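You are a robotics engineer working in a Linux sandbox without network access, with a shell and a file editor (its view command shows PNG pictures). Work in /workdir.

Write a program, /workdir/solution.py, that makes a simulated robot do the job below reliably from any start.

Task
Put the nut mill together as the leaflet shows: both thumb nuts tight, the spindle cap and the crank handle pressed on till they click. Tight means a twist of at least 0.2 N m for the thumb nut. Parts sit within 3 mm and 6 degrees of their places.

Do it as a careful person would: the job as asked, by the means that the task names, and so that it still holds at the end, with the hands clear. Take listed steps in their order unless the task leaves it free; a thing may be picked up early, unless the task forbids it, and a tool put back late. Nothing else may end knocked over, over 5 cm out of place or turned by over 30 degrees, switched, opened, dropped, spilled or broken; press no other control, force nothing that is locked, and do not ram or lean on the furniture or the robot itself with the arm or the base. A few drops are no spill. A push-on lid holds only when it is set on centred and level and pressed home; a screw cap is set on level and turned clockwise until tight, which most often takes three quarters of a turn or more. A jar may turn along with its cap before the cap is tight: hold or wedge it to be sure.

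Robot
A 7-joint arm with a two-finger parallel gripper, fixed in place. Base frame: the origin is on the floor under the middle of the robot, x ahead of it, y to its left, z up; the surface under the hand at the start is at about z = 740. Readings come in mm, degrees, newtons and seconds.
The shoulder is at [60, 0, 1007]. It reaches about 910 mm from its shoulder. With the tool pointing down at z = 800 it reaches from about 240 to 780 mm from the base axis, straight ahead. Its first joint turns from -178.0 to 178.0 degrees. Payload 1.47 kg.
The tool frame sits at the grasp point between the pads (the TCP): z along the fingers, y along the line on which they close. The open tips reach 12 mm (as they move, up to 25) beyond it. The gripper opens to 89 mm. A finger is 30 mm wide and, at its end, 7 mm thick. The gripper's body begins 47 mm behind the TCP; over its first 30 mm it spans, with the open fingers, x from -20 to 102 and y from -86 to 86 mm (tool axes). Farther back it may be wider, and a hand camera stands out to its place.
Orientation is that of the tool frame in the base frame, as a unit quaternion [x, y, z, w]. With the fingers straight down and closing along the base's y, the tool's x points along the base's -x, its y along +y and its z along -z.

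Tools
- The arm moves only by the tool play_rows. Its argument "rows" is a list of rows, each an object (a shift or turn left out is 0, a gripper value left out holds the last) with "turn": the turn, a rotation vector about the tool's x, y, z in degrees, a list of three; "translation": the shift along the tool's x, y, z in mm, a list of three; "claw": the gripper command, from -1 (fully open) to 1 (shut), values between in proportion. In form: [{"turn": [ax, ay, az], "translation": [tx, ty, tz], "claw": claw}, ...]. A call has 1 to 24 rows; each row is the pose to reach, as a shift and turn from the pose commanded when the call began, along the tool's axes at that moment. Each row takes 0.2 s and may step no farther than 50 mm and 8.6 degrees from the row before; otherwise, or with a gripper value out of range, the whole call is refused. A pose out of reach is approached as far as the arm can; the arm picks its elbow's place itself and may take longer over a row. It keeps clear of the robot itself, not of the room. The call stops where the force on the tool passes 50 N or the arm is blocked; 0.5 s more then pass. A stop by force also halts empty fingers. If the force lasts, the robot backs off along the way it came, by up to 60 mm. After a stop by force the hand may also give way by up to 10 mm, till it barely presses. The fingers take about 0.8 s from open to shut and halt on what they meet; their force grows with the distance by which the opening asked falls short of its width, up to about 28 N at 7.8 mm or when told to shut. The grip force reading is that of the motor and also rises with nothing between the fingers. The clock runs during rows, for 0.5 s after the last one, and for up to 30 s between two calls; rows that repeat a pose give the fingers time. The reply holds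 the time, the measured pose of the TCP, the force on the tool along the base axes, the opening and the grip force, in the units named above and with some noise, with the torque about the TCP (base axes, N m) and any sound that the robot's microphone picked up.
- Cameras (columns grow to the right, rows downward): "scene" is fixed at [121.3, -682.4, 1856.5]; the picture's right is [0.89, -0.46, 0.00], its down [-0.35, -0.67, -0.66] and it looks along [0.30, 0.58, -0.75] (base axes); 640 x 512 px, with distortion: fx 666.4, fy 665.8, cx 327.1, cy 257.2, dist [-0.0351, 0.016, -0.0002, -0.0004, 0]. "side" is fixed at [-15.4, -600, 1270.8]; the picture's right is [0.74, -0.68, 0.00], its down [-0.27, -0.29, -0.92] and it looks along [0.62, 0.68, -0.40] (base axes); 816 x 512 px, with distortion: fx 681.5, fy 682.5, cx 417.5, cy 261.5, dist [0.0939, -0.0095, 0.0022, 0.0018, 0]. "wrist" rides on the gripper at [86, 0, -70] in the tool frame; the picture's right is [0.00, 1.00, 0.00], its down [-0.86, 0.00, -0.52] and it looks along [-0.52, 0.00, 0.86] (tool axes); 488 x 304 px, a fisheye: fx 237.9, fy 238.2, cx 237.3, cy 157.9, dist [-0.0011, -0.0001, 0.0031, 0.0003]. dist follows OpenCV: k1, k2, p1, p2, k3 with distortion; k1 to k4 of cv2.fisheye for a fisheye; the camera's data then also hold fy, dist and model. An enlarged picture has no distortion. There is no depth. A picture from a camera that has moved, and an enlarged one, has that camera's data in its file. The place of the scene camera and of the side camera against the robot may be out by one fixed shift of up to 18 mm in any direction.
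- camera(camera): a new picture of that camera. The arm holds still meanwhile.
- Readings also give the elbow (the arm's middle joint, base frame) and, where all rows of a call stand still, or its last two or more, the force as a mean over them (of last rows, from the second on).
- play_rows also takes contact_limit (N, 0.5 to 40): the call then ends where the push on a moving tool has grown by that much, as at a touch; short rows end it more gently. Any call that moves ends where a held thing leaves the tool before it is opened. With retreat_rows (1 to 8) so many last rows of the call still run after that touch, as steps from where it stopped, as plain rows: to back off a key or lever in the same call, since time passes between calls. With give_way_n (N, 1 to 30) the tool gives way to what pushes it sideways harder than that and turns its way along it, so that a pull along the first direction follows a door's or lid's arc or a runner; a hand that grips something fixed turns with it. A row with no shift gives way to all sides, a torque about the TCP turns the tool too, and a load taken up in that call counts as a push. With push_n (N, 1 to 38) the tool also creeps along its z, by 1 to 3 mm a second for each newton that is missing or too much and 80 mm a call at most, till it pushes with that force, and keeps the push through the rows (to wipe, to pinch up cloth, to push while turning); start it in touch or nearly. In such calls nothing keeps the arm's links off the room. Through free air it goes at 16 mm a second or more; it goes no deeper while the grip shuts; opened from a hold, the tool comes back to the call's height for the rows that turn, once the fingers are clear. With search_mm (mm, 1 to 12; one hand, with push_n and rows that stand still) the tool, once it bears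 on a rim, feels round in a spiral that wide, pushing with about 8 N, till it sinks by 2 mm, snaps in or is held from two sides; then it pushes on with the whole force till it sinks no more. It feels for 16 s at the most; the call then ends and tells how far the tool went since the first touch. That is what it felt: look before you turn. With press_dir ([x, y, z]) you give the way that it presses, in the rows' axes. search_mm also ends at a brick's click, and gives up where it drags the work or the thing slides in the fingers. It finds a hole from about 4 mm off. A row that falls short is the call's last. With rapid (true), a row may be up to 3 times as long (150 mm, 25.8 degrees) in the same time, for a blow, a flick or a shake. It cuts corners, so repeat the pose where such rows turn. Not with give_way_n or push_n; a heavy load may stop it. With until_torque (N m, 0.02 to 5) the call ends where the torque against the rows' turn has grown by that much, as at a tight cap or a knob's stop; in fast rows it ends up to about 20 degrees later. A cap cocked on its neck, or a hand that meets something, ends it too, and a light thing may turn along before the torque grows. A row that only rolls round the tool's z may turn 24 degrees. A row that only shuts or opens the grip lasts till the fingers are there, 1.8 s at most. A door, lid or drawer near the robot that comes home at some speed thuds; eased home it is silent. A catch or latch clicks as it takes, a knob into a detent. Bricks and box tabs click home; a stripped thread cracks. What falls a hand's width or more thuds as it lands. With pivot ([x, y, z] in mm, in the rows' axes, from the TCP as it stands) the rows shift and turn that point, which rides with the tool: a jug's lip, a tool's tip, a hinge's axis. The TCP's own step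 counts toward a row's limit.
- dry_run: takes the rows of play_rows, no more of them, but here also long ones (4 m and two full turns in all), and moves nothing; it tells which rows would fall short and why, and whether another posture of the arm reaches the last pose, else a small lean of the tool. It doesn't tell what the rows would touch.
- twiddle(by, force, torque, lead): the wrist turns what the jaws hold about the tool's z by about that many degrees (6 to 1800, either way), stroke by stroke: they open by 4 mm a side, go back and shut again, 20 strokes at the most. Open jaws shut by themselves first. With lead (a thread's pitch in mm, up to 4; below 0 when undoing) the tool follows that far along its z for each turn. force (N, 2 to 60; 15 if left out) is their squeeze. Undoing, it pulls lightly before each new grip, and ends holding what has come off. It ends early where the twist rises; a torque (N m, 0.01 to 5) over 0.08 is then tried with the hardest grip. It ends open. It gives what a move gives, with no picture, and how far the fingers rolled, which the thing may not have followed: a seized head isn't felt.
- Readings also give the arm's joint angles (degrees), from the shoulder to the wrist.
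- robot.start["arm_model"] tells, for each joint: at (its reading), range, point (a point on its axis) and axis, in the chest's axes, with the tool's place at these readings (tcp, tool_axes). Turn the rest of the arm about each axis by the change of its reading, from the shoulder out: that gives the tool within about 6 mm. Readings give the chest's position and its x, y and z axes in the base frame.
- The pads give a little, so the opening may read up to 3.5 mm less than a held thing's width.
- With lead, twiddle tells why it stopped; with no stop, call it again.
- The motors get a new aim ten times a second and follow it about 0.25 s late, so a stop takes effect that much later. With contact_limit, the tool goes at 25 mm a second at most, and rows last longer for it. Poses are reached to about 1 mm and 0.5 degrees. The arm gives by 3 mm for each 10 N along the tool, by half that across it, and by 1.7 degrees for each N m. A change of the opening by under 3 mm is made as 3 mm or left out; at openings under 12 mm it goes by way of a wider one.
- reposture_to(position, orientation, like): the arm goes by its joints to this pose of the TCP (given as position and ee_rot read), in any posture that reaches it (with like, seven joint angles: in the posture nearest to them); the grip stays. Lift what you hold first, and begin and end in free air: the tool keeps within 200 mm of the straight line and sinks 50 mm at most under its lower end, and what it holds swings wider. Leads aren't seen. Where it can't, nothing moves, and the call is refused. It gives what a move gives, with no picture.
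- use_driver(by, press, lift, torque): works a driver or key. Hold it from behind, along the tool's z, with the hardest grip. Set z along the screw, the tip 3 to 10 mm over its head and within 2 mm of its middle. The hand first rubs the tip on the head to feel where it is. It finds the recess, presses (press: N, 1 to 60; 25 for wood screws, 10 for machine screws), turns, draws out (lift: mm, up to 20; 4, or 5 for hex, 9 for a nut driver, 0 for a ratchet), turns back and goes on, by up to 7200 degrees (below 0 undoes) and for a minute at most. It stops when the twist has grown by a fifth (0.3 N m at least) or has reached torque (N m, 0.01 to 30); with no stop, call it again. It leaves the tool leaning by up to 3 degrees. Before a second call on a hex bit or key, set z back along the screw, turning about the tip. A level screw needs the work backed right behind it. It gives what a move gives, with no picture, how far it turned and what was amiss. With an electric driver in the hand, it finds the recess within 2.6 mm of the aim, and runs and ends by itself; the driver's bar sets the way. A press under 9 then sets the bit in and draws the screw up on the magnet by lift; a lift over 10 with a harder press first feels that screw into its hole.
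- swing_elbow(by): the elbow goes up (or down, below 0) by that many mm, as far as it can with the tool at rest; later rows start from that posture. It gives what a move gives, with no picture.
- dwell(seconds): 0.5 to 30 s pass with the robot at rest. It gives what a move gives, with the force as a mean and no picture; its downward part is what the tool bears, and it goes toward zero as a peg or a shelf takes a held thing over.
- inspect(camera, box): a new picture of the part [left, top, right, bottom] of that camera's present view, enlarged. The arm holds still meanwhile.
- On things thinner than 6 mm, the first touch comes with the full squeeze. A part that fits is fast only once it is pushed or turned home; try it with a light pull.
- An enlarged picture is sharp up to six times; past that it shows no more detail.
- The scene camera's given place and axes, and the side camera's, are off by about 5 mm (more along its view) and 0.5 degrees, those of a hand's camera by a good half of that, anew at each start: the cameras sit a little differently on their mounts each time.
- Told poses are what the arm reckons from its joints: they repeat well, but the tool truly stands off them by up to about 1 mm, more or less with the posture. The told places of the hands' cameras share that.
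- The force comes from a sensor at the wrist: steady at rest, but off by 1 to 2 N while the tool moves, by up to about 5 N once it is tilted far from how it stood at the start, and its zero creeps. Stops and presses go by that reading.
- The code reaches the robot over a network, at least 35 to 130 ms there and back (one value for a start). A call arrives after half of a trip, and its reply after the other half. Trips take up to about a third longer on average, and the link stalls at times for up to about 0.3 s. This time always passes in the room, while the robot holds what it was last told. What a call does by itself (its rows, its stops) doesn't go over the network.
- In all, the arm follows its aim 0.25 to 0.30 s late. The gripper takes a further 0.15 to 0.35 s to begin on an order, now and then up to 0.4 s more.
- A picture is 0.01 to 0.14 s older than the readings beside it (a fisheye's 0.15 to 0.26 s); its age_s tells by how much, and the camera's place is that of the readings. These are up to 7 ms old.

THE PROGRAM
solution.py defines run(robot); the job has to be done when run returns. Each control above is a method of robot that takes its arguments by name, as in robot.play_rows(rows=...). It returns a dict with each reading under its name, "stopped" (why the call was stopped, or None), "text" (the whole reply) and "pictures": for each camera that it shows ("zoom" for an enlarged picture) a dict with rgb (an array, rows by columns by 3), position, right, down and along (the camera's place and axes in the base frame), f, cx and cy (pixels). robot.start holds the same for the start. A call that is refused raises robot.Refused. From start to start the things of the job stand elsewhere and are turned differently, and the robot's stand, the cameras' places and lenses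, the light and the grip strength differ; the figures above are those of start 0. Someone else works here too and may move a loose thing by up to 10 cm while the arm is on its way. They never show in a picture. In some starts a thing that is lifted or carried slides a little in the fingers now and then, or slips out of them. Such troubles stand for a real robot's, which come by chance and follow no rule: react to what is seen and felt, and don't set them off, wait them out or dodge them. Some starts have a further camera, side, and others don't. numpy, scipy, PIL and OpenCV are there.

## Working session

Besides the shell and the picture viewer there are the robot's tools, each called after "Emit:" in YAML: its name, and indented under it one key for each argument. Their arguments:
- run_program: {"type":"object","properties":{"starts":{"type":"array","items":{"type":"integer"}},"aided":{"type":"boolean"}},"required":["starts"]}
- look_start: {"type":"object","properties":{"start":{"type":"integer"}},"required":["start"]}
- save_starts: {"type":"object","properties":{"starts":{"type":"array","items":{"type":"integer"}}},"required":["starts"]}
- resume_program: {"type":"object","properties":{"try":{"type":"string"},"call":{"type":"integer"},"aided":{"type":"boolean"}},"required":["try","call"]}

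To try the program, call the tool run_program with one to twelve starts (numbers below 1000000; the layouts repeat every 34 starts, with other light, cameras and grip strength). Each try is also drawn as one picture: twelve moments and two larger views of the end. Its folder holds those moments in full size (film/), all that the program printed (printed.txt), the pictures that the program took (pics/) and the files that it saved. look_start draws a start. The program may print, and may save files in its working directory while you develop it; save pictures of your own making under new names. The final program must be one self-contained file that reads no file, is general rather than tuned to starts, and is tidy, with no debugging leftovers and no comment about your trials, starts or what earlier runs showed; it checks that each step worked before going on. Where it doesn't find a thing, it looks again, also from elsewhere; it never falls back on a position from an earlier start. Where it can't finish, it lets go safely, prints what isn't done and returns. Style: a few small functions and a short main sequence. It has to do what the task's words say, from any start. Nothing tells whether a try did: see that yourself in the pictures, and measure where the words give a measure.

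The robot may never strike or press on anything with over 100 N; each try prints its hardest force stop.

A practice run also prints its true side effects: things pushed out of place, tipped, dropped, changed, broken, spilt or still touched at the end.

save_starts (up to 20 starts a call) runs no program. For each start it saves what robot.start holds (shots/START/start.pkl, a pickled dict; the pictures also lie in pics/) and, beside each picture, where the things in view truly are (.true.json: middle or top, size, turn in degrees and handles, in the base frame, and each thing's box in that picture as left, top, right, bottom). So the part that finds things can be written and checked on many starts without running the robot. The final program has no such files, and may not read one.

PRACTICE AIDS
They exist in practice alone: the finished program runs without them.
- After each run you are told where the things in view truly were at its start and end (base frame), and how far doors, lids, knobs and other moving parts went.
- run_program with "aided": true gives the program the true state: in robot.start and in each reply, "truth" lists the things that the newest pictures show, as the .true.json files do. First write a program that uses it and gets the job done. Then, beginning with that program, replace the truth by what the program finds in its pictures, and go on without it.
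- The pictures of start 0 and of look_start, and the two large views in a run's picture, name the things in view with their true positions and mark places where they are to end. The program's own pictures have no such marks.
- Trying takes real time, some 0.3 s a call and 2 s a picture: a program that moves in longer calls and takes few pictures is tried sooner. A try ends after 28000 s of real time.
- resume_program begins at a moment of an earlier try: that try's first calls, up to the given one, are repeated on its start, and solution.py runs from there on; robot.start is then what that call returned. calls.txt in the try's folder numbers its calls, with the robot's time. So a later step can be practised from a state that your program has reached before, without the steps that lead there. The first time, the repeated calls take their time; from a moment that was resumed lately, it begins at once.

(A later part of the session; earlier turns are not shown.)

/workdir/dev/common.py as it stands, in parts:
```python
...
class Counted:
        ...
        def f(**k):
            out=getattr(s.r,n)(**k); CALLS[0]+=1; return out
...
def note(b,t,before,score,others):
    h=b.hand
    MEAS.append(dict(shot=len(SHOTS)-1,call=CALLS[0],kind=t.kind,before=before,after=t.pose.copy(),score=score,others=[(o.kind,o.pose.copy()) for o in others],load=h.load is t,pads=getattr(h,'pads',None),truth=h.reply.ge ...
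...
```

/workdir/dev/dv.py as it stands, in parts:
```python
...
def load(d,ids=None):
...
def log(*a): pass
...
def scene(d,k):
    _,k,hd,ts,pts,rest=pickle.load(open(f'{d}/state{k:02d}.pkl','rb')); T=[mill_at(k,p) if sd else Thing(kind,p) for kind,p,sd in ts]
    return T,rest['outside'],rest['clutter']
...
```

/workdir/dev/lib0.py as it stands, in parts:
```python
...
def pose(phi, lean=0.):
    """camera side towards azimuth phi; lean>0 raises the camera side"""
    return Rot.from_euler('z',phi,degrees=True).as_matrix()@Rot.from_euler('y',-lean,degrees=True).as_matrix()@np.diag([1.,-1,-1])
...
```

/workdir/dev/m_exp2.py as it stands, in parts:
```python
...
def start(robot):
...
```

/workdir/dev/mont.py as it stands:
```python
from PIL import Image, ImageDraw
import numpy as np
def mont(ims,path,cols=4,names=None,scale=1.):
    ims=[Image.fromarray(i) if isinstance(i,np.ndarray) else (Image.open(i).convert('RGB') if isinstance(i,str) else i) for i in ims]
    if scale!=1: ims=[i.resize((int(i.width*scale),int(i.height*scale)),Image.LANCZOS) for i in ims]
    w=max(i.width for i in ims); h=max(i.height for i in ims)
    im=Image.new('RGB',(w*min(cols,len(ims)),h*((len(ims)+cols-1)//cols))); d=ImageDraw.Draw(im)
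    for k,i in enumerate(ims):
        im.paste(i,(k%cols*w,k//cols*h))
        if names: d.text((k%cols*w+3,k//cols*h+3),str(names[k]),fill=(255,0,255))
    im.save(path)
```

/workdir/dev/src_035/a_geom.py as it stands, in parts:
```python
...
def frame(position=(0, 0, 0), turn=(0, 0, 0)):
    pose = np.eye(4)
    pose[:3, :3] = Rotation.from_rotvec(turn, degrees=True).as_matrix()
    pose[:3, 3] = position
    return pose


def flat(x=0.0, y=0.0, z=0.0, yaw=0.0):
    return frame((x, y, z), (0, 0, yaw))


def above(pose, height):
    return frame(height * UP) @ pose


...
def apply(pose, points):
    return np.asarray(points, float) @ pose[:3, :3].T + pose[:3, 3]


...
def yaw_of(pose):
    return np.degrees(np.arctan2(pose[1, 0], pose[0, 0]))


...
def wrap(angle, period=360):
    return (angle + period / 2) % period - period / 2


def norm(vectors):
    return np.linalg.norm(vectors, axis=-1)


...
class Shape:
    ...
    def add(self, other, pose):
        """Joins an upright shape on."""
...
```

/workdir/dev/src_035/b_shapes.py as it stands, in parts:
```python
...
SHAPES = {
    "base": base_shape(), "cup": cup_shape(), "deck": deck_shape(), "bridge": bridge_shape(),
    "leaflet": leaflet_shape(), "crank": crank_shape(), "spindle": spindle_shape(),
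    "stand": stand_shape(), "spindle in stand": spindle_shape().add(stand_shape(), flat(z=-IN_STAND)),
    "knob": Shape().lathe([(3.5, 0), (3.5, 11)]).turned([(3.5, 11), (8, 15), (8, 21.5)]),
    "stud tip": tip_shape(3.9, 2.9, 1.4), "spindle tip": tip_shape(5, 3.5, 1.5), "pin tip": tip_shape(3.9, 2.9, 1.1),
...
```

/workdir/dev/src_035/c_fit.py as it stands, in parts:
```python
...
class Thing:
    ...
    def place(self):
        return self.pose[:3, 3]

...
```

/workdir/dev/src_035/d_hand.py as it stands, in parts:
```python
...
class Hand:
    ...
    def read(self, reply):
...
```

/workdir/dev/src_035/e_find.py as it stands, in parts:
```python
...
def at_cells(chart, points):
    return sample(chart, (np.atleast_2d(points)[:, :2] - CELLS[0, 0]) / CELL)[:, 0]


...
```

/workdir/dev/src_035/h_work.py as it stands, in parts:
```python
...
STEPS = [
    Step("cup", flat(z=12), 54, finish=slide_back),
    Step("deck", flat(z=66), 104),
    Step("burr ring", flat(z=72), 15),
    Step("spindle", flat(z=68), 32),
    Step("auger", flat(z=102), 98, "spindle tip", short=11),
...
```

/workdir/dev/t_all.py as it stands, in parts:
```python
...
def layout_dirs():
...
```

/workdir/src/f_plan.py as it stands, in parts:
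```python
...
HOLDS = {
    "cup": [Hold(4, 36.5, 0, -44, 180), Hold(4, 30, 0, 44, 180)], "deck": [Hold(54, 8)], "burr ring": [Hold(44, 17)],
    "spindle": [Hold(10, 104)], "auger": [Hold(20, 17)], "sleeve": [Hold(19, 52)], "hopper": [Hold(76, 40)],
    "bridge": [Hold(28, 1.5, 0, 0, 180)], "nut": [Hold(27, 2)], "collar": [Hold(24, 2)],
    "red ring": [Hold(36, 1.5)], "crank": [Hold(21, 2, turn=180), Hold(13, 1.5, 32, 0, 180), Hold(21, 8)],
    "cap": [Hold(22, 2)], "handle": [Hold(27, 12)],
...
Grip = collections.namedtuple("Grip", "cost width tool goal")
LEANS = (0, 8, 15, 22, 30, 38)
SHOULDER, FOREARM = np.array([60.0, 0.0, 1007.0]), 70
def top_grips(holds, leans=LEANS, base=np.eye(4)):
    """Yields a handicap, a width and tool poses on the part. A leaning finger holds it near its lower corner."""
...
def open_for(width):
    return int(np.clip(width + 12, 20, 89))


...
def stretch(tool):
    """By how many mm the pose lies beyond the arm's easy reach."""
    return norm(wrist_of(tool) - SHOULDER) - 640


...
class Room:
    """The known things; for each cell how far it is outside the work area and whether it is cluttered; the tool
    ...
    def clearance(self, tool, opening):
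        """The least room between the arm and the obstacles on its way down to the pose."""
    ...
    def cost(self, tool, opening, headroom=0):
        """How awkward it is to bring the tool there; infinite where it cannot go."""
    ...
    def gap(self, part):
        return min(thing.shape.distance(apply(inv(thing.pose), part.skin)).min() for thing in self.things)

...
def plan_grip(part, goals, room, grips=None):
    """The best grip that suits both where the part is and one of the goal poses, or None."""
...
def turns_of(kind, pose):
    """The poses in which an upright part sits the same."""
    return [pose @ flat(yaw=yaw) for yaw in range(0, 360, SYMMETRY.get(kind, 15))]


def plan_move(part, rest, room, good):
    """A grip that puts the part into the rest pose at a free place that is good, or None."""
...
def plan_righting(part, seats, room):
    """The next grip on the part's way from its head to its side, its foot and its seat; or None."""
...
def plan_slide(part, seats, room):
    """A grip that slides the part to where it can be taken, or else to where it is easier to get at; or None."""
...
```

Emit:
run_program:
  starts: [99,133,104,83,84,89,90,94,88,96,82,85]

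```text
start 99: the program ran to its end; ended at 1356 s after 628 calls; force stops 0; side effects: none; picture: runs/035_start99/film.png
truly, at the start (base frame, mm): nut mill base middle [700.0, 92.0, 825.0], turned -135.0 degrees; meal cup middle [812.0, 211.0, 764.0], turned 141.0 degrees; mill deck middle [918.0, 135.0, 750.0], turned -137.0 degrees; burr ring middle [644.0, 236.0, 754.0], turned 129.0 degrees; burr spindle middle [881.0, 13.0, 813.0], turned -143.0 degrees; feed auger middle [553.0, -115.0, 756.0], turned 60.0 degrees; copper hopper middle [697.0, -205.0, 766.0], turned -153.0 degrees; spacer sleeve middle [777.0, 41.0, 777.0], turned -139.0 degrees; spacer sleeve middle [750.0, -148.0, 777.0], turned -132.0 degrees; mill bridge middle [738.0, -47.0, 744.0], turned -138.0 degrees; blue thrust collar middle [509.0, -148.0, 746.0], turned 160.0 degrees; red setting ring middle [499.0, -33.0, 745.0], turned -176.0 degrees; mill crank middle [481.0, 99.0, 756.0], turned -49.0 degrees; thumb nut middle [677.0, -31.0, 747.0], turned -168.0 degrees; thumb nut middle [552.0, 54.0, 747.0], turned -46.0 degrees; spindle cap middle [384.0, 103.0, 749.0], turned 82.0 degrees
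truly, at the end (base frame, mm): nut mill base middle [660.0, 82.0, 825.0], turned -136.0 degrees; meal cup middle [653.0, 91.0, 776.0], turned -136.0 degrees; mill deck middle [660.0, 82.0, 816.0], turned -136.0 degrees; burr ring middle [661.0, 83.0, 826.0], turned 83.0 degrees; burr spindle middle [661.0, 82.0, 874.0], turned -137.0 degrees; feed auger middle [661.0, 83.0, 857.0], turned 36.0 degrees; copper hopper middle [661.0, 83.0, 853.0], turned 175.0 degrees; spacer sleeve middle [624.0, 48.0, 849.0], turned -110.0 degrees; spacer sleeve middle [697.0, 117.0, 849.0], turned -148.0 degrees; mill bridge middle [661.0, 83.0, 890.0], turned -136.0 degrees; blue thrust collar middle [661.0, 83.0, 900.0], turned -142.0 degrees; red setting ring middle [661.0, 82.0, 912.0], turned -163.0 degrees; mill crank middle [637.0, 59.0, 932.0], turned -137.0 degrees; thumb nut middle [696.0, 117.0, 901.0], turned -93.0 degrees; thumb nut middle [624.0, 48.0, 901.0], turned 125.0 degrees; spindle cap middle [661.0, 82.0, 943.0], turned 73.0 degrees
DONE

start 133: the program ran to its end; ended at 1312 s after 634 calls; force stops 0; side effects: none; picture: runs/035_start133/film.png
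truly, at the start (base frame, mm): nut mill base middle [700.0, 92.0, 825.0], turned -135.0 degrees; meal cup middle [812.0, 211.0, 764.0], turned 141.0 degrees; mill deck middle [918.0, 135.0, 750.0], turned -137.0 degrees; burr ring middle [644.0, 236.0, 754.0], turned 129.0 degrees; burr spindle middle [881.0, 13.0, 813.0], turned -143.0 degrees; feed auger middle [553.0, -115.0, 756.0], turned 60.0 degrees; copper hopper middle [697.0, -205.0, 766.0], turned -153.0 degrees; spacer sleeve middle [777.0, 41.0, 777.0], turned -139.0 degrees; spacer sleeve middle [750.0, -148.0, 777.0], turned -132.0 degrees; mill bridge middle [738.0, -47.0, 744.0], turned -138.0 degrees; blue thrust collar middle [509.0, -148.0, 746.0], turned 160.0 degrees; red setting ring middle [499.0, -33.0, 745.0], turned -176.0 degrees; mill crank middle [481.0, 99.0, 756.0], turned -49.0 degrees; thumb nut middle [677.0, -31.0, 747.0], turned -168.0 degrees; thumb nut middle [552.0, 54.0, 747.0], turned -46.0 degrees; spindle cap middle [384.0, 103.0, 749.0], turned 82.0 degrees
truly, at the end (base frame, mm): nut mill base middle [659.0, 83.0, 825.0], turned -136.0 degrees; meal cup middle [652.0, 91.0, 776.0], turned -136.0 degrees; mill deck middle [659.0, 83.0, 816.0], turned -137.0 degrees; burr ring middle [659.0, 82.0, 826.0], turned 83.0 degrees; burr spindle middle [659.0, 83.0, 874.0], turned -135.0 degrees; feed auger middle [660.0, 83.0, 857.0], turned 46.0 degrees; copper hopper middle [659.0, 82.0, 853.0], turned 175.0 degrees; spacer sleeve middle [694.0, 117.0, 849.0], turned -95.0 degrees; spacer sleeve middle [622.0, 48.0, 849.0], turned -148.0 degrees; mill bridge middle [658.0, 82.0, 890.0], turned -136.0 degrees; blue thrust collar middle [659.0, 83.0, 900.0], turned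 -160.0 degrees; red setting ring middle [659.0, 82.0, 912.0], turned -162.0 degrees; mill crank middle [635.0, 59.0, 932.0], turned -135.0 degrees; thumb nut middle [623.0, 48.0, 901.0], turned -90.0 degrees; thumb nut middle [695.0, 117.0, 901.0], turned 119.0 degrees; spindle cap middle [659.0, 82.0, 943.0], turned 81.0 degrees
the deck has moved; looking again
DONE

start 104: the program ran to its end; ended at 1242 s after 579 calls; force stops 0; side effects: none; picture: runs/035_start104/film.png
truly, at the start (base frame, mm): nut mill base middle [596.0, 113.0, 825.0], turned -2.0 degrees; meal cup middle [424.0, 324.0, 764.0], turned -49.0 degrees; mill deck middle [651.0, 329.0, 750.0], turned -99.0 degrees; burr ring middle [395.0, 78.0, 754.0], turned -85.0 degrees; burr spindle middle [767.0, 263.0, 813.0], turned -92.0 degrees; feed auger middle [603.0, -46.0, 756.0], turned 71.0 degrees; copper hopper middle [700.0, -56.0, 766.0], turned 12.0 degrees; spacer sleeve middle [746.0, 122.0, 777.0], turned -107.0 degrees; spacer sleeve middle [741.0, 29.0, 777.0], turned -85.0 degrees; mill bridge middle [700.0, 124.0, 744.0], turned -85.0 degrees; blue thrust collar middle [337.0, -9.0, 746.0], turned -167.0 degrees; red setting ring middle [610.0, -110.0, 745.0], turned 109.0 degrees; mill crank middle [522.0, -93.0, 756.0], turned 75.0 degrees; thumb nut middle [448.0, 147.0, 747.0], turned -44.0 degrees; thumb nut middle [541.0, 331.0, 747.0], turned 12.0 degrees; spindle cap middle [552.0, 231.0, 749.0], turned 58.0 degrees
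truly, at the end (base frame, mm): nut mill base middle [596.0, 113.0, 825.0], turned -2.0 degrees; meal cup middle [596.0, 102.0, 776.0], turned -2.0 degrees; mill deck middle [596.0, 113.0, 816.0], turned 179.0 degrees; burr ring middle [596.0, 113.0, 826.0], turned -87.0 degrees; burr spindle middle [596.0, 113.0, 874.0], turned -110.0 degrees; feed auger middle [596.0, 112.0, 857.0], turned 99.0 degrees; copper hopper middle [595.0, 113.0, 853.0], turned 24.0 degrees; spacer sleeve middle [646.0, 111.0, 849.0], turned -153.0 degrees; spacer sleeve middle [546.0, 115.0, 849.0], turned -57.0 degrees; mill bridge middle [596.0, 113.0, 890.0], turned 178.0 degrees; blue thrust collar middle [596.0, 113.0, 900.0], turned -167.0 degrees; red setting ring middle [597.0, 113.0, 912.0], turned 138.0 degrees; mill crank middle [630.0, 112.0, 932.0], turned -2.0 degrees; thumb nut middle [646.0, 112.0, 901.0], turned -88.0 degrees; thumb nut middle [546.0, 115.0, 901.0], turned -48.0 degrees; spindle cap middle [597.0, 113.0, 943.0], turned -5.0 degrees
the cup has moved; looking again
DONE

start 83: the program ran to its end; ended at 1268 s after 556 calls; force stops 0; side effects: none; picture: runs/035_start83/film.png
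truly, at the start (base frame, mm): nut mill base middle [610.0, 61.0, 825.0], turned 1.0 degrees; meal cup middle [495.0, 331.0, 764.0], turned -88.0 degrees; mill deck middle [730.0, 316.0, 750.0], turned -94.0 degrees; burr ring middle [666.0, -131.0, 754.0], turned -167.0 degrees; burr spindle middle [784.0, 184.0, 813.0], turned -90.0 degrees; feed auger middle [584.0, -40.0, 756.0], turned -121.0 degrees; copper hopper middle [758.0, -89.0, 766.0], turned 95.0 degrees; spacer sleeve middle [777.0, 32.0, 777.0], turned -70.0 degrees; spacer sleeve middle [684.0, -51.0, 777.0], turned -113.0 degrees; mill bridge middle [710.0, 70.0, 744.0], turned -90.0 degrees; blue thrust collar middle [418.0, -188.0, 746.0], turned 137.0 degrees; red setting ring middle [381.0, -42.0, 745.0], turned -29.0 degrees; mill crank middle [471.0, 145.0, 756.0], turned 127.0 degrees; thumb nut middle [372.0, 180.0, 747.0], turned 41.0 degrees; thumb nut middle [562.0, 175.0, 747.0], turned 66.0 degrees; spindle cap middle [632.0, 173.0, 749.0], turned -69.0 degrees
truly, at the end (base frame, mm): nut mill base middle [610.0, 61.0, 825.0], turned 1.0 degrees; meal cup middle [610.0, 49.0, 776.0], turned 0.0 degrees; mill deck middle [611.0, 61.0, 816.0], turned -180.0 degrees; burr ring middle [610.0, 61.0, 826.0], turned 148.0 degrees; burr spindle middle [610.0, 61.0, 874.0], turned -103.0 degrees; feed auger middle [610.0, 62.0, 857.0], turned -30.0 degrees; copper hopper middle [611.0, 61.0, 853.0], turned 97.0 degrees; spacer sleeve middle [560.0, 60.0, 849.0], turned -55.0 degrees; spacer sleeve middle [661.0, 62.0, 849.0], turned -83.0 degrees; mill bridge middle [610.0, 61.0, 890.0], turned -179.0 degrees; blue thrust collar middle [611.0, 61.0, 900.0], turned 167.0 degrees;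 red setting ring middle [611.0, 61.0, 912.0], turned -29.0 degrees; mill crank middle [644.0, 62.0, 932.0], turned 1.0 degrees; thumb nut middle [660.0, 61.0, 901.0], turned -17.0 degrees; thumb nut middle [560.0, 60.0, 901.0], turned -53.0 degrees; spindle cap middle [611.0, 61.0, 943.0], turned -126.0 degrees
DONE

start 84: the program ran to its end; ended at 1264 s after 560 calls; force stops 0; side effects: none; picture: runs/035_start84/film.png
truly, at the start (base frame, mm): nut mill base middle [527.0, -4.0, 825.0], turned -89.0 degrees; meal cup middle [515.0, 210.0, 764.0], turned -90.0 degrees; mill deck middle [648.0, 208.0, 750.0], turned -91.0 degrees; burr ring middle [496.0, 117.0, 754.0], turned 40.0 degrees; burr spindle middle [706.0, 67.0, 813.0], turned -80.0 degrees; feed auger middle [582.0, -117.0, 756.0], turned 93.0 degrees; copper hopper middle [637.0, -198.0, 766.0], turned 87.0 degrees; spacer sleeve middle [689.0, -86.0, 777.0], turned -80.0 degrees; spacer sleeve middle [728.0, -96.0, 777.0], turned -86.0 degrees; mill bridge middle [634.0, -1.0, 744.0], turned -90.0 degrees; blue thrust collar middle [376.0, -238.0, 746.0], turned -77.0 degrees; red setting ring middle [500.0, -215.0, 745.0], turned -94.0 degrees; mill crank middle [387.0, -55.0, 756.0], turned -13.0 degrees; thumb nut middle [696.0, -24.0, 747.0], turned 8.0 degrees; thumb nut middle [406.0, 245.0, 747.0], turned 172.0 degrees; spindle cap middle [723.0, -191.0, 749.0], turned 147.0 degrees
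truly, at the end (base frame, mm): nut mill base middle [526.0, -4.0, 825.0], turned -89.0 degrees; meal cup middle [515.0, -4.0, 776.0], turned -89.0 degrees; mill deck middle [526.0, -4.0, 816.0], turned -89.0 degrees; burr ring middle [527.0, -4.0, 826.0], turned -78.0 degrees; burr spindle middle [527.0, -4.0, 874.0], turned -89.0 degrees; feed auger middle [527.0, -4.0, 857.0], turned -4.0 degrees; copper hopper middle [527.0, -4.0, 853.0], turned 58.0 degrees; spacer sleeve middle [525.0, 46.0, 849.0], turned -4.0 degrees; spacer sleeve middle [528.0, -54.0, 849.0], turned -69.0 degrees; mill bridge middle [526.0, -4.0, 890.0], turned 91.0 degrees; blue thrust collar middle [527.0, -5.0, 900.0], turned -135.0 degrees; red setting ring middle [527.0, -5.0, 912.0], turned -125.0 degrees; mill crank middle [528.0, -38.0, 932.0], turned -89.0 degrees; thumb nut middle [528.0, -54.0, 901.0], turned -44.0 degrees; thumb nut middle [525.0, 46.0, 901.0], turned -154.0 degrees; spindle cap middle [527.0, -5.0, 943.0], turned -57.0 degrees
DONE

start 89: the program ran to its end; ended at 1325 s after 618 calls; force stops 0; side effects: none; picture: runs/035_start89/film.png
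truly, at the start (base frame, mm): nut mill base middle [530.0, 60.0, 825.0], turned -90.0 degrees; meal cup middle [376.0, 74.0, 764.0], turned -98.0 degrees; mill deck middle [682.0, 257.0, 750.0], turned -86.0 degrees; burr ring middle [567.0, -248.0, 754.0], turned -63.0 degrees; burr spindle middle [715.0, 113.0, 813.0], turned -66.0 degrees; feed auger middle [489.0, -193.0, 756.0], turned 14.0 degrees; copper hopper middle [696.0, -183.0, 766.0], turned 152.0 degrees; spacer sleeve middle [736.0, -8.0, 777.0], turned -109.0 degrees; spacer sleeve middle [602.0, -102.0, 777.0], turned -118.0 degrees; mill bridge middle [641.0, 67.0, 744.0], turned 97.0 degrees; blue thrust collar middle [540.0, -148.0, 746.0], turned -113.0 degrees; red setting ring middle [578.0, -45.0, 745.0], turned 160.0 degrees; mill crank middle [367.0, -152.0, 756.0], turned 103.0 degrees; thumb nut middle [442.0, -113.0, 747.0], turned -121.0 degrees; thumb nut middle [396.0, -26.0, 747.0], turned 86.0 degrees; spindle cap middle [415.0, -214.0, 749.0], turned 9.0 degrees
truly, at the end (base frame, mm): nut mill base middle [530.0, 60.0, 825.0], turned -90.0 degrees; meal cup middle [519.0, 60.0, 776.0], turned -90.0 degrees; mill deck middle [529.0, 60.0, 816.0], turned -90.0 degrees; burr ring middle [529.0, 60.0, 826.0], turned 12.0 degrees; burr spindle middle [529.0, 60.0, 874.0], turned -88.0 degrees; feed auger middle [529.0, 59.0, 857.0], turned 65.0 degrees; copper hopper middle [530.0, 60.0, 853.0], turned -146.0 degrees; spacer sleeve middle [530.0, 110.0, 849.0], turned 11.0 degrees; spacer sleeve middle [530.0, 10.0, 849.0], turned -57.0 degrees; mill bridge middle [530.0, 60.0, 890.0], turned -90.0 degrees; blue thrust collar middle [529.0, 60.0, 900.0], turned -8.0 degrees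; red setting ring middle [529.0, 59.0, 912.0], turned 162.0 degrees; mill crank middle [531.0, 26.0, 932.0], turned -88.0 degrees; thumb nut middle [530.0, 110.0, 901.0], turned -43.0 degrees; thumb nut middle [530.0, 10.0, 901.0], turned 165.0 degrees; spindle cap middle [530.0, 59.0, 943.0], turned 48.0 degrees
the part has slipped out of the fingers; looking again
the part has slipped out of the fingers; looking again
DONE

start 90: the program ran to its end; ended at 1408 s after 642 calls; force stops 0; side effects: none; picture: runs/035_start90/film.png
truly, at the start (base frame, mm): nut mill base middle [273.0, 3.0, 825.0], turned -93.0 degrees; meal cup middle [428.0, 253.0, 764.0], turned 3.0 degrees; mill deck middle [637.0, 288.0, 750.0], turned -81.0 degrees; burr ring middle [519.0, 148.0, 754.0], turned 79.0 degrees; burr spindle middle [678.0, 114.0, 813.0], turned -118.0 degrees; feed auger middle [306.0, -190.0, 756.0], turned 105.0 degrees; copper hopper middle [680.0, -164.0, 766.0], turned -95.0 degrees; spacer sleeve middle [725.0, 35.0, 777.0], turned -90.0 degrees; spacer sleeve middle [725.0, -37.0, 777.0], turned -91.0 degrees; mill bridge middle [570.0, -33.0, 744.0], turned -124.0 degrees; blue thrust collar middle [593.0, 71.0, 746.0], turned 141.0 degrees; red setting ring middle [441.0, -115.0, 745.0], turned -73.0 degrees; mill crank middle [677.0, 20.0, 756.0], turned -109.0 degrees; thumb nut middle [369.0, 110.0, 747.0], turned 45.0 degrees; thumb nut middle [534.0, 256.0, 747.0], turned -127.0 degrees; spindle cap middle [576.0, -213.0, 749.0], turned -68.0 degrees
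truly, at the end (base frame, mm): nut mill base middle [313.0, 6.0, 825.0], turned -92.0 degrees; meal cup middle [302.0, 6.0, 776.0], turned -93.0 degrees; mill deck middle [312.0, 6.0, 816.0], turned -92.0 degrees; burr ring middle [312.0, 7.0, 826.0], turned 107.0 degrees; burr spindle middle [313.0, 6.0, 874.0], turned -130.0 degrees; feed auger middle [312.0, 7.0, 857.0], turned 142.0 degrees; copper hopper middle [313.0, 6.0, 853.0], turned -26.0 degrees; spacer sleeve middle [312.0, -44.0, 849.0], turned 150.0 degrees; spacer sleeve middle [315.0, 56.0, 849.0], turned 24.0 degrees; mill bridge middle [313.0, 6.0, 890.0], turned -92.0 degrees; blue thrust collar middle [313.0, 6.0, 900.0], turned -135.0 degrees; red setting ring middle [313.0, 6.0, 912.0], turned -2.0 degrees; mill crank middle [311.0, -27.0, 932.0], turned -93.0 degrees; thumb nut middle [311.0, -44.0, 901.0], turned -158.0 degrees; thumb nut middle [315.0, 55.0, 901.0], turned -98.0 degrees; spindle cap middle [313.0, 6.0, 943.0], turned -49.0 degrees
the hopper has moved; looking again
DONE

start 94: the program ran to its end; ended at 1016 s after 485 calls; force stops 0; side effects: none; picture: runs/035_start94/film.png
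truly, at the start (base frame, mm): nut mill base middle [655.0, -18.0, 825.0], turned 3.0 degrees; meal cup middle [569.0, 202.0, 764.0], turned 173.0 degrees; mill deck middle [735.0, 196.0, 750.0], turned 2.0 degrees; burr ring middle [505.0, 83.0, 754.0], turned -78.0 degrees; burr spindle middle [761.0, 82.0, 813.0], turned -93.0 degrees; feed auger middle [520.0, -7.0, 756.0], turned -54.0 degrees; copper hopper middle [824.0, -238.0, 766.0], turned -166.0 degrees; spacer sleeve middle [838.0, 44.0, 777.0], turned -93.0 degrees; spacer sleeve middle [699.0, -116.0, 777.0], turned -119.0 degrees; mill bridge middle [770.0, -83.0, 744.0], turned -81.0 degrees; blue thrust collar middle [484.0, -276.0, 746.0], turned 132.0 degrees; red setting ring middle [566.0, -132.0, 745.0], turned 81.0 degrees; mill crank middle [642.0, -190.0, 756.0], turned -75.0 degrees; thumb nut middle [526.0, -76.0, 747.0], turned 1.0 degrees; thumb nut middle [675.0, 92.0, 747.0], turned 12.0 degrees; spindle cap middle [667.0, -287.0, 749.0], turned 120.0 degrees
truly, at the end (base frame, mm): nut mill base middle [655.0, -18.0, 825.0], turned 3.0 degrees; meal cup middle [656.0, -29.0, 776.0], turned 2.0 degrees; mill deck middle [655.0, -18.0, 816.0], turned 3.0 degrees; burr ring middle [655.0, -18.0, 826.0], turned -90.0 degrees; burr spindle middle [656.0, -18.0, 874.0], turned -90.0 degrees; feed auger middle [655.0, -19.0, 857.0], turned -103.0 degrees; copper hopper middle [886.0, -248.0, 766.0], turned -168.0 degrees; spacer sleeve middle [705.0, -15.0, 849.0], turned -164.0 degrees; spacer sleeve middle [605.0, -20.0, 849.0], turned -117.0 degrees; mill bridge middle [770.0, -83.0, 744.0], turned -81.0 degrees; blue thrust collar middle [484.0, -276.0, 746.0], turned 132.0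 degrees; red setting ring middle [566.0, -132.0, 745.0], turned 81.0 degrees; mill crank middle [642.0, -190.0, 756.0], turned -75.0 degrees; thumb nut middle [526.0, -76.0, 747.0], turned 1.0 degrees; thumb nut middle [675.0, 92.0, 747.0], turned 12.0 degrees; spindle cap middle [667.0, -287.0, 749.0], turned 120.0 degrees
the hopper has moved; looking again
the hopper cannot be gripped where it is; looking again
the hopper cannot be gripped where it is; looking again
the hopper cannot be gripped where it is; looking again
the hopper cannot be gripped where it is; looking again
the hopper cannot be gripped where it is; looking again
the hopper cannot be gripped where it is; looking again
the hopper cannot be gripped where it is; looking again
the hopper cannot be gripped where it is; looking again
the hopper cannot be gripped where it is; looking again
the hopper cannot be gripped where it is; looking again
the hopper cannot be gripped where it is; looking again
FAILED the hopper could not be fitted

start 88: the program ran to its end; ended at 1216 s after 566 calls; force stops 0; side effects: none; picture: runs/035_start88/film.png
truly, at the start (base frame, mm): nut mill base middle [595.0, 54.0, 825.0], turned -11.0 degrees; meal cup middle [539.0, 276.0, 764.0], turned -81.0 degrees; mill deck middle [716.0, 258.0, 750.0], turned 165.0 degrees; burr ring middle [608.0, -197.0, 754.0], turned -18.0 degrees; burr spindle middle [767.0, 100.0, 813.0], turned -88.0 degrees; feed auger middle [530.0, 195.0, 756.0], turned -153.0 degrees; copper hopper middle [727.0, -176.0, 766.0], turned -5.0 degrees; spacer sleeve middle [766.0, -11.0, 777.0], turned -63.0 degrees; spacer sleeve middle [657.0, -93.0, 777.0], turned -90.0 degrees; mill bridge middle [710.0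, 20.0, 744.0], turned -90.0 degrees; blue thrust collar middle [447.0, 107.0, 746.0], turned 167.0 degrees; red setting ring middle [441.0, -61.0, 745.0], turned 112.0 degrees; mill crank middle [526.0, -177.0, 756.0], turned -72.0 degrees; thumb nut middle [396.0, 155.0, 747.0], turned 25.0 degrees; thumb nut middle [550.0, -88.0, 747.0], turned -32.0 degrees; spindle cap middle [345.0, -220.0, 749.0], turned -2.0 degrees
truly, at the end (base frame, mm): nut mill base middle [595.0, 54.0, 825.0], turned -11.0 degrees; meal cup middle [594.0, 43.0, 776.0], turned -11.0 degrees; mill deck middle [595.0, 53.0, 816.0], turned 169.0 degrees; burr ring middle [595.0, 53.0, 826.0], turned 2.0 degrees; burr spindle middle [595.0, 53.0, 874.0], turned -72.0 degrees; feed auger middle [595.0, 53.0, 857.0], turned -146.0 degrees; copper hopper middle [595.0, 53.0, 853.0], turned 30.0 degrees; spacer sleeve middle [546.0, 63.0, 849.0], turned -104.0 degrees; spacer sleeve middle [644.0, 44.0, 849.0], turned -86.0 degrees; mill bridge middle [595.0, 53.0, 890.0], turned 169.0 degrees; blue thrust collar middle [596.0, 53.0, 900.0], turned 126.0 degrees; red setting ring middle [596.0, 53.0, 912.0], turned 132.0 degrees; mill crank middle [628.0, 46.0, 932.0], turned -11.0 degrees; thumb nut middle [546.0, 63.0, 901.0], turned -3.0 degrees; thumb nut middle [644.0, 44.0, 901.0], turned -39.0 degrees; spindle cap middle [596.0, 53.0, 943.0], turned 41.0 degrees
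the deck has moved; looking again
DONE

start 96: the program ran to its end; ended at 1191 s after 559 calls; force stops 0; side effects: none; picture: runs/035_start96/film.png
truly, at the start (base frame, mm): nut mill base middle [564.0, 175.0, 825.0], turned -96.0 degrees; meal cup middle [514.0, 330.0, 764.0], turned -74.0 degrees; mill deck middle [728.0, 345.0, 750.0], turned -81.0 degrees; burr ring middle [757.0, 142.0, 754.0], turned -110.0 degrees; burr spindle middle [769.0, 234.0, 813.0], turned -90.0 degrees; feed auger middle [491.0, 21.0, 756.0], turned -90.0 degrees; copper hopper middle [724.0, -87.0, 766.0], turned -24.0 degrees; spacer sleeve middle [787.0, 80.0, 777.0], turned -86.0 degrees; spacer sleeve middle [764.0, 7.0, 777.0], turned -79.0 degrees; mill bridge middle [686.0, 156.0, 744.0], turned 80.0 degrees; blue thrust collar middle [540.0, -131.0, 746.0], turned 81.0 degrees; red setting ring middle [438.0, -20.0, 745.0], turned -39.0 degrees; mill crank middle [396.0, 59.0, 756.0], turned -27.0 degrees; thumb nut middle [644.0, 25.0, 747.0], turned -25.0 degrees; thumb nut middle [431.0, 190.0, 747.0], turned 156.0 degrees; spindle cap middle [568.0, -18.0, 749.0], turned -55.0 degrees
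truly, at the end (base frame, mm): nut mill base middle [564.0, 175.0, 825.0], turned -96.0 degrees; meal cup middle [553.0, 177.0, 776.0], turned -96.0 degrees; mill deck middle [564.0, 175.0, 816.0], turned -96.0 degrees; burr ring middle [565.0, 176.0, 826.0], turned -25.0 degrees; burr spindle middle [565.0, 176.0, 874.0], turned -93.0 degrees; feed auger middle [565.0, 176.0, 857.0], turned -77.0 degrees; copper hopper middle [565.0, 176.0, 853.0], turned 15.0 degrees; spacer sleeve middle [560.0, 125.0, 849.0], turned -62.0 degrees; spacer sleeve middle [570.0, 225.0, 849.0], turned 20.0 degrees; mill bridge middle [564.0, 176.0, 890.0], turned 84.0 degrees; blue thrust collar middle [565.0, 175.0, 900.0], turned -179.0 degrees; red setting ring middle [565.0, 175.0, 912.0], turned 62.0 degrees; mill crank middle [562.0, 143.0, 932.0], turned -94.0 degrees; thumb nut middle [569.0, 225.0, 901.0], turned 20.0 degrees; thumb nut middle [560.0, 126.0, 901.0], turned 167.0 degrees; spindle cap middle [565.0, 176.0, 943.0], turned -26.0 degrees
the deck has moved; looking again
DONE

start 82: the program ran to its end; ended at 1309 s after 617 calls; force stops 0; side effects: none; picture: runs/035_start82/film.png
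truly, at the start (base frame, mm): nut mill base middle [598.0, 68.0, 825.0], turned 169.0 degrees; meal cup middle [616.0, 276.0, 764.0], turned -87.0 degrees; mill deck middle [786.0, 242.0, 750.0], turned -87.0 degrees; burr ring middle [810.0, -247.0, 754.0], turned -57.0 degrees; burr spindle middle [834.0, 92.0, 813.0], turned -90.0 degrees; feed auger middle [489.0, 18.0, 756.0], turned -71.0 degrees; copper hopper middle [625.0, -171.0, 766.0], turned 101.0 degrees; spacer sleeve middle [738.0, -81.0, 777.0], turned -94.0 degrees; spacer sleeve middle [746.0, -136.0, 777.0], turned -83.0 degrees; mill bridge middle [750.0, 43.0, 744.0], turned -57.0 degrees; blue thrust collar middle [345.0, -117.0, 746.0], turned -142.0 degrees; red setting ring middle [510.0, -106.0, 745.0], turned 36.0 degrees; mill crank middle [532.0, -219.0, 756.0], turned 106.0 degrees; thumb nut middle [452.0, 142.0, 747.0], turned 18.0 degrees; thumb nut middle [595.0, 187.0, 747.0], turned -100.0 degrees; spindle cap middle [713.0, -244.0, 749.0], turned 90.0 degrees
truly, at the end (base frame, mm): nut mill base middle [598.0, 68.0, 825.0], turned 169.0 degrees; meal cup middle [601.0, 79.0, 776.0], turned 169.0 degrees; mill deck middle [598.0, 69.0, 816.0], turned 169.0 degrees; burr ring middle [598.0, 68.0, 826.0], turned 52.0 degrees; burr spindle middle [598.0, 69.0, 874.0], turned -82.0 degrees; feed auger middle [599.0, 69.0, 857.0], turned -71.0 degrees; copper hopper middle [598.0, 69.0, 853.0], turned 121.0 degrees; spacer sleeve middle [647.0, 59.0, 849.0], turned -15.0 degrees; spacer sleeve middle [549.0, 78.0, 849.0], turned -52.0 degrees; mill bridge middle [598.0, 69.0, 890.0], turned -11.0 degrees; blue thrust collar middle [598.0, 69.0, 900.0], turned -138.0 degrees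; red setting ring middle [598.0, 69.0, 912.0], turned 42.0 degrees; mill crank middle [566.0, 75.0, 932.0], turned 169.0 degrees; thumb nut middle [549.0, 78.0, 901.0], turned -51.0 degrees; thumb nut middle [647.0, 59.0, 901.0], turned 129.0 degrees; spindle cap middle [598.0, 69.0, 943.0], turned 112.0 degrees
the cup has moved; looking again
the part has slipped out of the fingers; looking again
DONE

start 85: the program ran to its end; ended at 1368 s after 654 calls; force stops 0; side effects: none; picture: runs/035_start85/film.png
truly, at the start (base frame, mm): nut mill base middle [608.0, 89.0, 825.0], turned -6.0 degrees; meal cup middle [495.0, 235.0, 764.0], turned 81.0 degrees; mill deck middle [783.0, 302.0, 750.0], turned -95.0 degrees; burr ring middle [361.0, -31.0, 754.0], turned 3.0 degrees; burr spindle middle [739.0, 196.0, 813.0], turned -108.0 degrees; feed auger middle [631.0, -53.0, 756.0], turned -102.0 degrees; copper hopper middle [718.0, -132.0, 766.0], turned -106.0 degrees; spacer sleeve middle [824.0, 71.0, 777.0], turned -92.0 degrees; spacer sleeve middle [831.0, -84.0, 777.0], turned -89.0 degrees; mill bridge middle [747.0, 11.0, 744.0], turned -70.0 degrees; blue thrust collar middle [677.0, -32.0, 746.0], turned 71.0 degrees; red setting ring middle [479.0, -109.0, 745.0], turned -83.0 degrees; mill crank middle [470.0, 0.0, 756.0], turned -118.0 degrees; thumb nut middle [573.0, -37.0, 747.0], turned -62.0 degrees; thumb nut middle [599.0, 245.0, 747.0], turned 20.0 degrees; spindle cap middle [600.0, -169.0, 749.0], turned -26.0 degrees
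truly, at the end (base frame, mm): nut mill base middle [608.0, 89.0, 825.0], turned -6.0 degrees; meal cup middle [607.0, 78.0, 776.0], turned -6.0 degrees; mill deck middle [609.0, 88.0, 816.0], turned -6.0 degrees; burr ring middle [608.0, 89.0, 826.0], turned 13.0 degrees; burr spindle middle [609.0, 89.0, 874.0], turned -123.0 degrees; feed auger middle [608.0, 89.0, 857.0], turned -115.0 degrees; copper hopper middle [609.0, 89.0, 853.0], turned -88.0 degrees; spacer sleeve middle [658.0, 83.0, 849.0], turned -98.0 degrees; spacer sleeve middle [559.0, 94.0, 849.0], turned -80.0 degrees; mill bridge middle [609.0, 89.0, 890.0], turned -6.0 degrees; blue thrust collar middle [610.0, 89.0, 900.0], turned 125.0 degrees; red setting ring middle [610.0, 89.0, 912.0], turned -59.0 degrees; mill crank middle [642.0, 85.0, 932.0], turned -6.0 degrees; thumb nut middle [658.0, 84.0, 901.0], turned -17.0 degrees; thumb nut middle [558.0, 94.0, 901.0], turned -46.0 degrees; spindle cap middle [609.0, 89.0, 943.0], turned -10.0 degrees
the part has slipped out of the fingers; looking again
DONE
```

```bash
cd /workdir; cat > dev/t_x.py <<'EOF'
from dv import *
import re,os,dv
T,o,c=scene('runs/035_start94',7)
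part=next(t for t in T if t.kind=='hopper'); T.remove(part); mill=T[0]; part.pose=flat(886,-248,740)
room=Room(T,o,c,(),138)
for h,w,tools in top_grips(HOLDS['hopper'],(30,38,46,54,60)):
    cs=[room.cost(part.pose@t,open_for(w)) for t in tools]; k=np.argmin([stretch(part.pose@t) for t in tools])
    print('  ',round(h),'n ok',np.isfinite(cs).sum(),round(min(cs),1),'stretch',round(stretch(part.pose@tools[k])),'clear',round(room.clearance(part.pose@tools[k],88),1))
# displacements seen
for d in sorted(glob.glob('runs/0[2-9]*_start*')):
    if not os.path.exists(d+'/finds.pkl'): continue
    L=open(d+'/log.txt').read()
    try: F=pickle.load(open(d+'/finds.pkl','rb'))
    except: continue
    for m in re.finditer(r'MISHAP the (.*?) (has moved|is not at its place)',L):
        step=int(re.findall(r'=== step (\d+)',L[:m.start()])[-1])
        if step==99 or not os.path.exists(f'{d}/state{step:02d}.pkl'): continue
        T,o,c=scene(d,step); f=[x for x in F if x[3]==step and x[1]==m.group(1) and x[-1] is not None]
        if f:
            p=next(t for t in T if t.kind==m.group(1)); T.remove(p); q=Thing(p.kind,f[0][-1])
            print(d[5:],p.kind,p.place[:2].round(),'->',q.place[:2].round(),'d %.0f'%norm(p.place-q.place),'yaw %.0f'%wrap(yaw_of(q.pose)-yaw_of(p.pose)),'gap %.0f -> %.0f'%(Room(T,o,c).gap(p),Room(T,o,c).gap(q)),'out %.0f'%at_cells(o,q.place)[0])
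EOF
python3 dev/t_x.py
```

```text
   8 n ok 0 inf stretch 33 clear 29.4
   10 n ok 0 inf stretch 9 clear 29.6
   12 n ok 3 1.3 stretch -8 clear 29.6
   14 n ok 4 0.7 stretch -19 clear 30.0
   15 n ok 4 0.7 stretch -22 clear 28.2Traceback (most recent call last):
  File "/workdir/dev/t_x.py", line 16, in <module>
    step=int(re.findall(r'=== step (\d+)',L[:m.start()])[-1])
             ~~~~~~~~~~~~~~~~~~~~~~~~~~~~~~~~~~~~~~~~~~~^^^^
IndexError: list index out of range
```

```bash
cd /workdir && sed -i "s/step=int(re.findall(r'=== step (\\\\d+)',L\[:m.start()\])\[-1\])/step=int((['99']+re.findall(r'=== step (\\\\d+)',L[:m.start()]))[-1])/" dev/t_x.py && python3 dev/t_x.py | tail -n +6
```

```text
021_start3 burr ring [ 599. -164.] -> [ 652. -149.] d 55 yaw -0 gap 28 -> 11 out -53
023_start37 nut [341.  74.] -> [353. 142.] d 70 yaw -0 gap 25 -> 13 out -6
023_start38 auger [ 677. -121.] -> [742. -82.] d 76 yaw -0 gap 28 -> 12 out -15
025_start39 hopper [ 742. -277.] -> [ 689. -214.] d 82 yaw -0 gap 28 -> 19 out -86
025_start46 deck [721. 354.] -> [647. 376.] d 77 yaw -2 gap 23 -> 40 out -24
025_start49 hopper [759. -90.] -> [671. -55.] d 94 yaw -0 gap 28 -> 9 out -94
025_start68 cup [460. 324.] -> [507. 292.] d 57 yaw 1 gap 74 -> 43 out -82
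025_start71 burr ring [ 598. -163.] -> [ 502. -168.] d 96 yaw 0 gap 29 -> 53 out 14
025_start73 burr ring [ 406. -264.] -> [ 384. -178.] d 88 yaw -0 gap 27 -> 34 out -17
025_start76 deck [ 847. -137.] -> [ 493. -310.] d 394 yaw -18 gap 14 -> 9 out -109
028_start50 nut [ 421. -156.] -> [405. 244.] d 400 yaw 0 gap 69 -> 49 out -11
029_start20 hopper [ 727. -176.] -> [ 755. -186.] d 30 yaw 0 gap 9 -> 12 out -8
029_start23 red ring [ 471. -202.] -> [ 560. -226.] d 92 yaw 0 gap 29 -> 29 out -11
030_start24 burr ring [ 581. -118.] -> [ 632. -164.] d 69 yaw 0 gap 18 -> 12 out -62
030_start52 deck [707. 356.] -> [618. 318.] d 96 yaw -1 gap 26 -> 16 out -107
034_start26 crank [ 635. -154.] -> [ 570. -101.] d 84 yaw 3 gap 14 -> 13 out -92
034_start65 cup [806. 203.] -> [ 582. -197.] d 458 yaw 10 gap 27 -> 12 out 3
035_start104 cup [430. 331.] -> [398. 393.] d 70 yaw -0 gap 35 -> 81 out 28
035_start133 deck [918. 136.] -> [820. 161.] d 101 yaw 0 gap 40 -> 45 out -98
035_start82 cup [627. 276.] -> [569. 259.] d 60 yaw -2 gap 34 -> 19 out -27
035_start88 deck [716. 258.] -> [665. 208.] d 71 yaw -4 gap 34 -> 39 out -113
035_start90 hopper [ 681. -161.] -> [692. -88.] d 75 yaw -0 gap 32 -> 27 out -36
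035_start94 hopper [ 824. -238.] -> [ 885. -248.] d 62 yaw 0 gap 52 -> 60 out 25
035_start96 deck [729. 345.] -> [673. 354.] d 57 yaw -1 gap 24 -> 53 out -45
```

```bash
cd /workdir && sed -i 's/^LEANS = (0, 8, 15, 22, 30, 38)/LEANS = (0, 8, 15, 22, 30, 38, 46, 54)/' src/f_plan.py && cat > dev/t_mc.py <<'EOF'
# planner's chances after a part has been pushed
from t_all import *
def chain(part,step,T,o,c):
    mill=T[0]; note=''
    for r in range(5):
        room=Room(T,o,c,(),step.entry+36-step.short)
        seat=flat(0,-5,12) if step.kind=='cup' else step.seat
        seats=turns_of(step.kind,mill.pose@seat@flat(z=step.short))
        g=(step.kind=='spindle' or not part.lying) and plan_grip(part,seats,room,top_grips(HOLDS["nut"], (0,)) if step.kind == "nut" else None)
        if g: return True,note+'S%.0f'%g.cost,g.cost
        g=plan_righting(part,seats,room); how='M'
        if not g and part.lying: g=plan_move(part,part.pose,room,lambda m:plan_righting(m,seats,room)); how='m'
        if not g: g=plan_slide(part,seats,room); how='D' if g and g.width else 'R'
        if not g: return False,note+'XXXX',99
        note+='%s%.0f '%(how,g.cost); part=Thing(part.kind,g.goal,part.shape)
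    return False,note+'LOOP',99
def stage(d,k,n):
    T,o,c=scene(d,0)
    for step in STEPS[:n]:
        part=next(t for t in T if t.kind==step.kind); T.remove(part)
        if step.kind=='spindle': T.append(Thing('stand',above(part.pose,-7)))
        T[0].shape.add(SHAPES[step.kind],step.seat)
    for t in T:
        if t.kind=='spindle': t.shape=SHAPES['spindle in stand']
    part=next(t for t in T if t.kind==STEPS[n].kind); T.remove(part)
    return part,T,o,c
if __name__=='__main__':
    D=layout_dirs(); rng=np.random.default_rng(int(sys.argv[1])); t0=time.time(); N=0; bad=0
    while time.time()-t0<float(sys.argv[2]):
        lay,n=int(rng.integers(34)),int(rng.integers(16)); part,T,o,c=stage(*D[lay],n)
        for _ in range(30):
            q=Thing(part.kind,frame(apply(flat(yaw=rng.uniform(0,360)),(rng.uniform(50,100),0,0)))@part.pose,part.shape)
            gap=Room(T,o,c).gap(q)
            if gap>9 and at_cells(o,q.place)[0]<50 and norm(q.middle-SHOULDER)<915: break
        else: continue
        t1=time.time(); ok,note,cost=chain(q,STEPS[n],T,o,c); N+=1; bad+=not ok
        if not note.startswith('S') or cost>25: print(lay,n,q.kind,q.place[:2].round(),'r %.0f gap %.0f mill %.0f'%(norm(q.place[:2]),gap,Room(T[:1],o,c).gap(q)),note,'%.0fs'%(time.time()-t1),flush=True)
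    print('N',N,'bad',bad)
EOF
(OMP_NUM_THREADS=1 python3 dev/t_mc.py 0 420 > /tmp/a0.txt 2>&1 &  OMP_NUM_THREADS=1 python3 dev/t_mc.py 1 420 > /tmp/a1.txt 2>&1; wait); cat /tmp/a0.txt /tmp/a1.txt
```

```text
1 1 deck [792. 345.] r 864 gap 17 mill 290 M9 S4 3s
6 1 deck [749. 336.] r 821 gap 18 mill 218 M6 S4 3s
9 10 nut [788. 182.] r 809 gap 13 mill 132 M12 S5 3s
26 8 bridge [823. -96.] r 828 gap 20 mill 76 R3 S7 4s
30 1 deck [728. 375.] r 819 gap 20 mill 111 M6 S4 5s
17 8 bridge [811.  65.] r 813 gap 16 mill 97 R10 S4 4s
9 1 deck [760. 398.] r 858 gap 15 mill 117 M10 S5 4s
31 0 cup [851. 240.] r 884 gap 24 mill 130 M15 S3 2s
31 10 nut [587.   1.] r 587 gap 26 mill 29 M6 S5 5s
31 0 cup [813. 279.] r 859 gap 79 mill 130 M13 S3 2s
23 1 deck [739. 306.] r 800 gap 25 mill 240 M5 S4 4s
28 1 deck [764. 438.] r 881 gap 13 mill 145 M11 S4 3s
9 1 deck [756. 403.] r 857 gap 19 mill 121 M10 S4 4s
12 1 deck [689. 402.] r 798 gap 44 mill 108 M5 S4 5s
30 1 deck [704. 396.] r 808 gap 41 mill 131 M5 S4 4s
11 1 deck [664. 429.] r 791 gap 47 mill 135 M4 S4 4s
14 1 deck [768. 289.] r 820 gap 42 mill 113 M5 S4 4s
16 8 bridge [661.  61.] r 664 gap 10 mill 54 D13 S21 12s
N 546 bad 0
19 9 nut [520.  87.] r 528 gap 13 mill 13 M15 S4 4s
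18 1 deck [731. 453.] r 860 gap 35 mill 167 M9 S4 4s
16 8 bridge [622. -68.] r 625 gap 12 mill 12 D8 S4 3s
23 1 deck [747. 342.] r 821 gap 19 mill 266 M6 S4 5s
9 1 deck [743. 427.] r 857 gap 31 mill 144 M9 S4 3s
17 1 deck [738. 390.] r 834 gap 40 mill 186 M7 S5 4s
19 1 deck [729. 387.] r 825 gap 26 mill 169 M6 S4 4s
31 0 cup [767. 271.] r 814 gap 45 mill 91 M7 S3 2s
9 10 nut [743. 293.] r 799 gap 26 mill 89 M5 S5 4s
29 8 bridge [780.  -6.] r 780 gap 10 mill 96 R4 S4 5s
11 10 nut [489. 198.] r 528 gap 11 mill 11 M13 S5 4s
12 11 collar [478.  91.] r 487 gap 15 mill 15 XXXX 2s
23 1 deck [737. 318.] r 803 gap 27 mill 245 M5 S4 4s
2 1 deck [717. 393.] r 818 gap 34 mill 152 M6 S4 5s
4 9 nut [514. 173.] r 543 gap 33 mill 33 M6 S5 4s
1 1 deck [794. 323.] r 857 gap 15 mill 285 M8 S4 4s
8 1 deck [ 861. -192.] r 882 gap 20 mill 189 M10 S4 4s
12 8 bridge [669. 155.] r 686 gap 17 mill 17 D17 S9 38s
18 7 hopper [900. -92.] r 905 gap 10 mill 275 XXXX 2s
1 8 bridge [811. -30.] r 811 gap 30 mill 229 R2 S6 6s
N 489 bad 2
```

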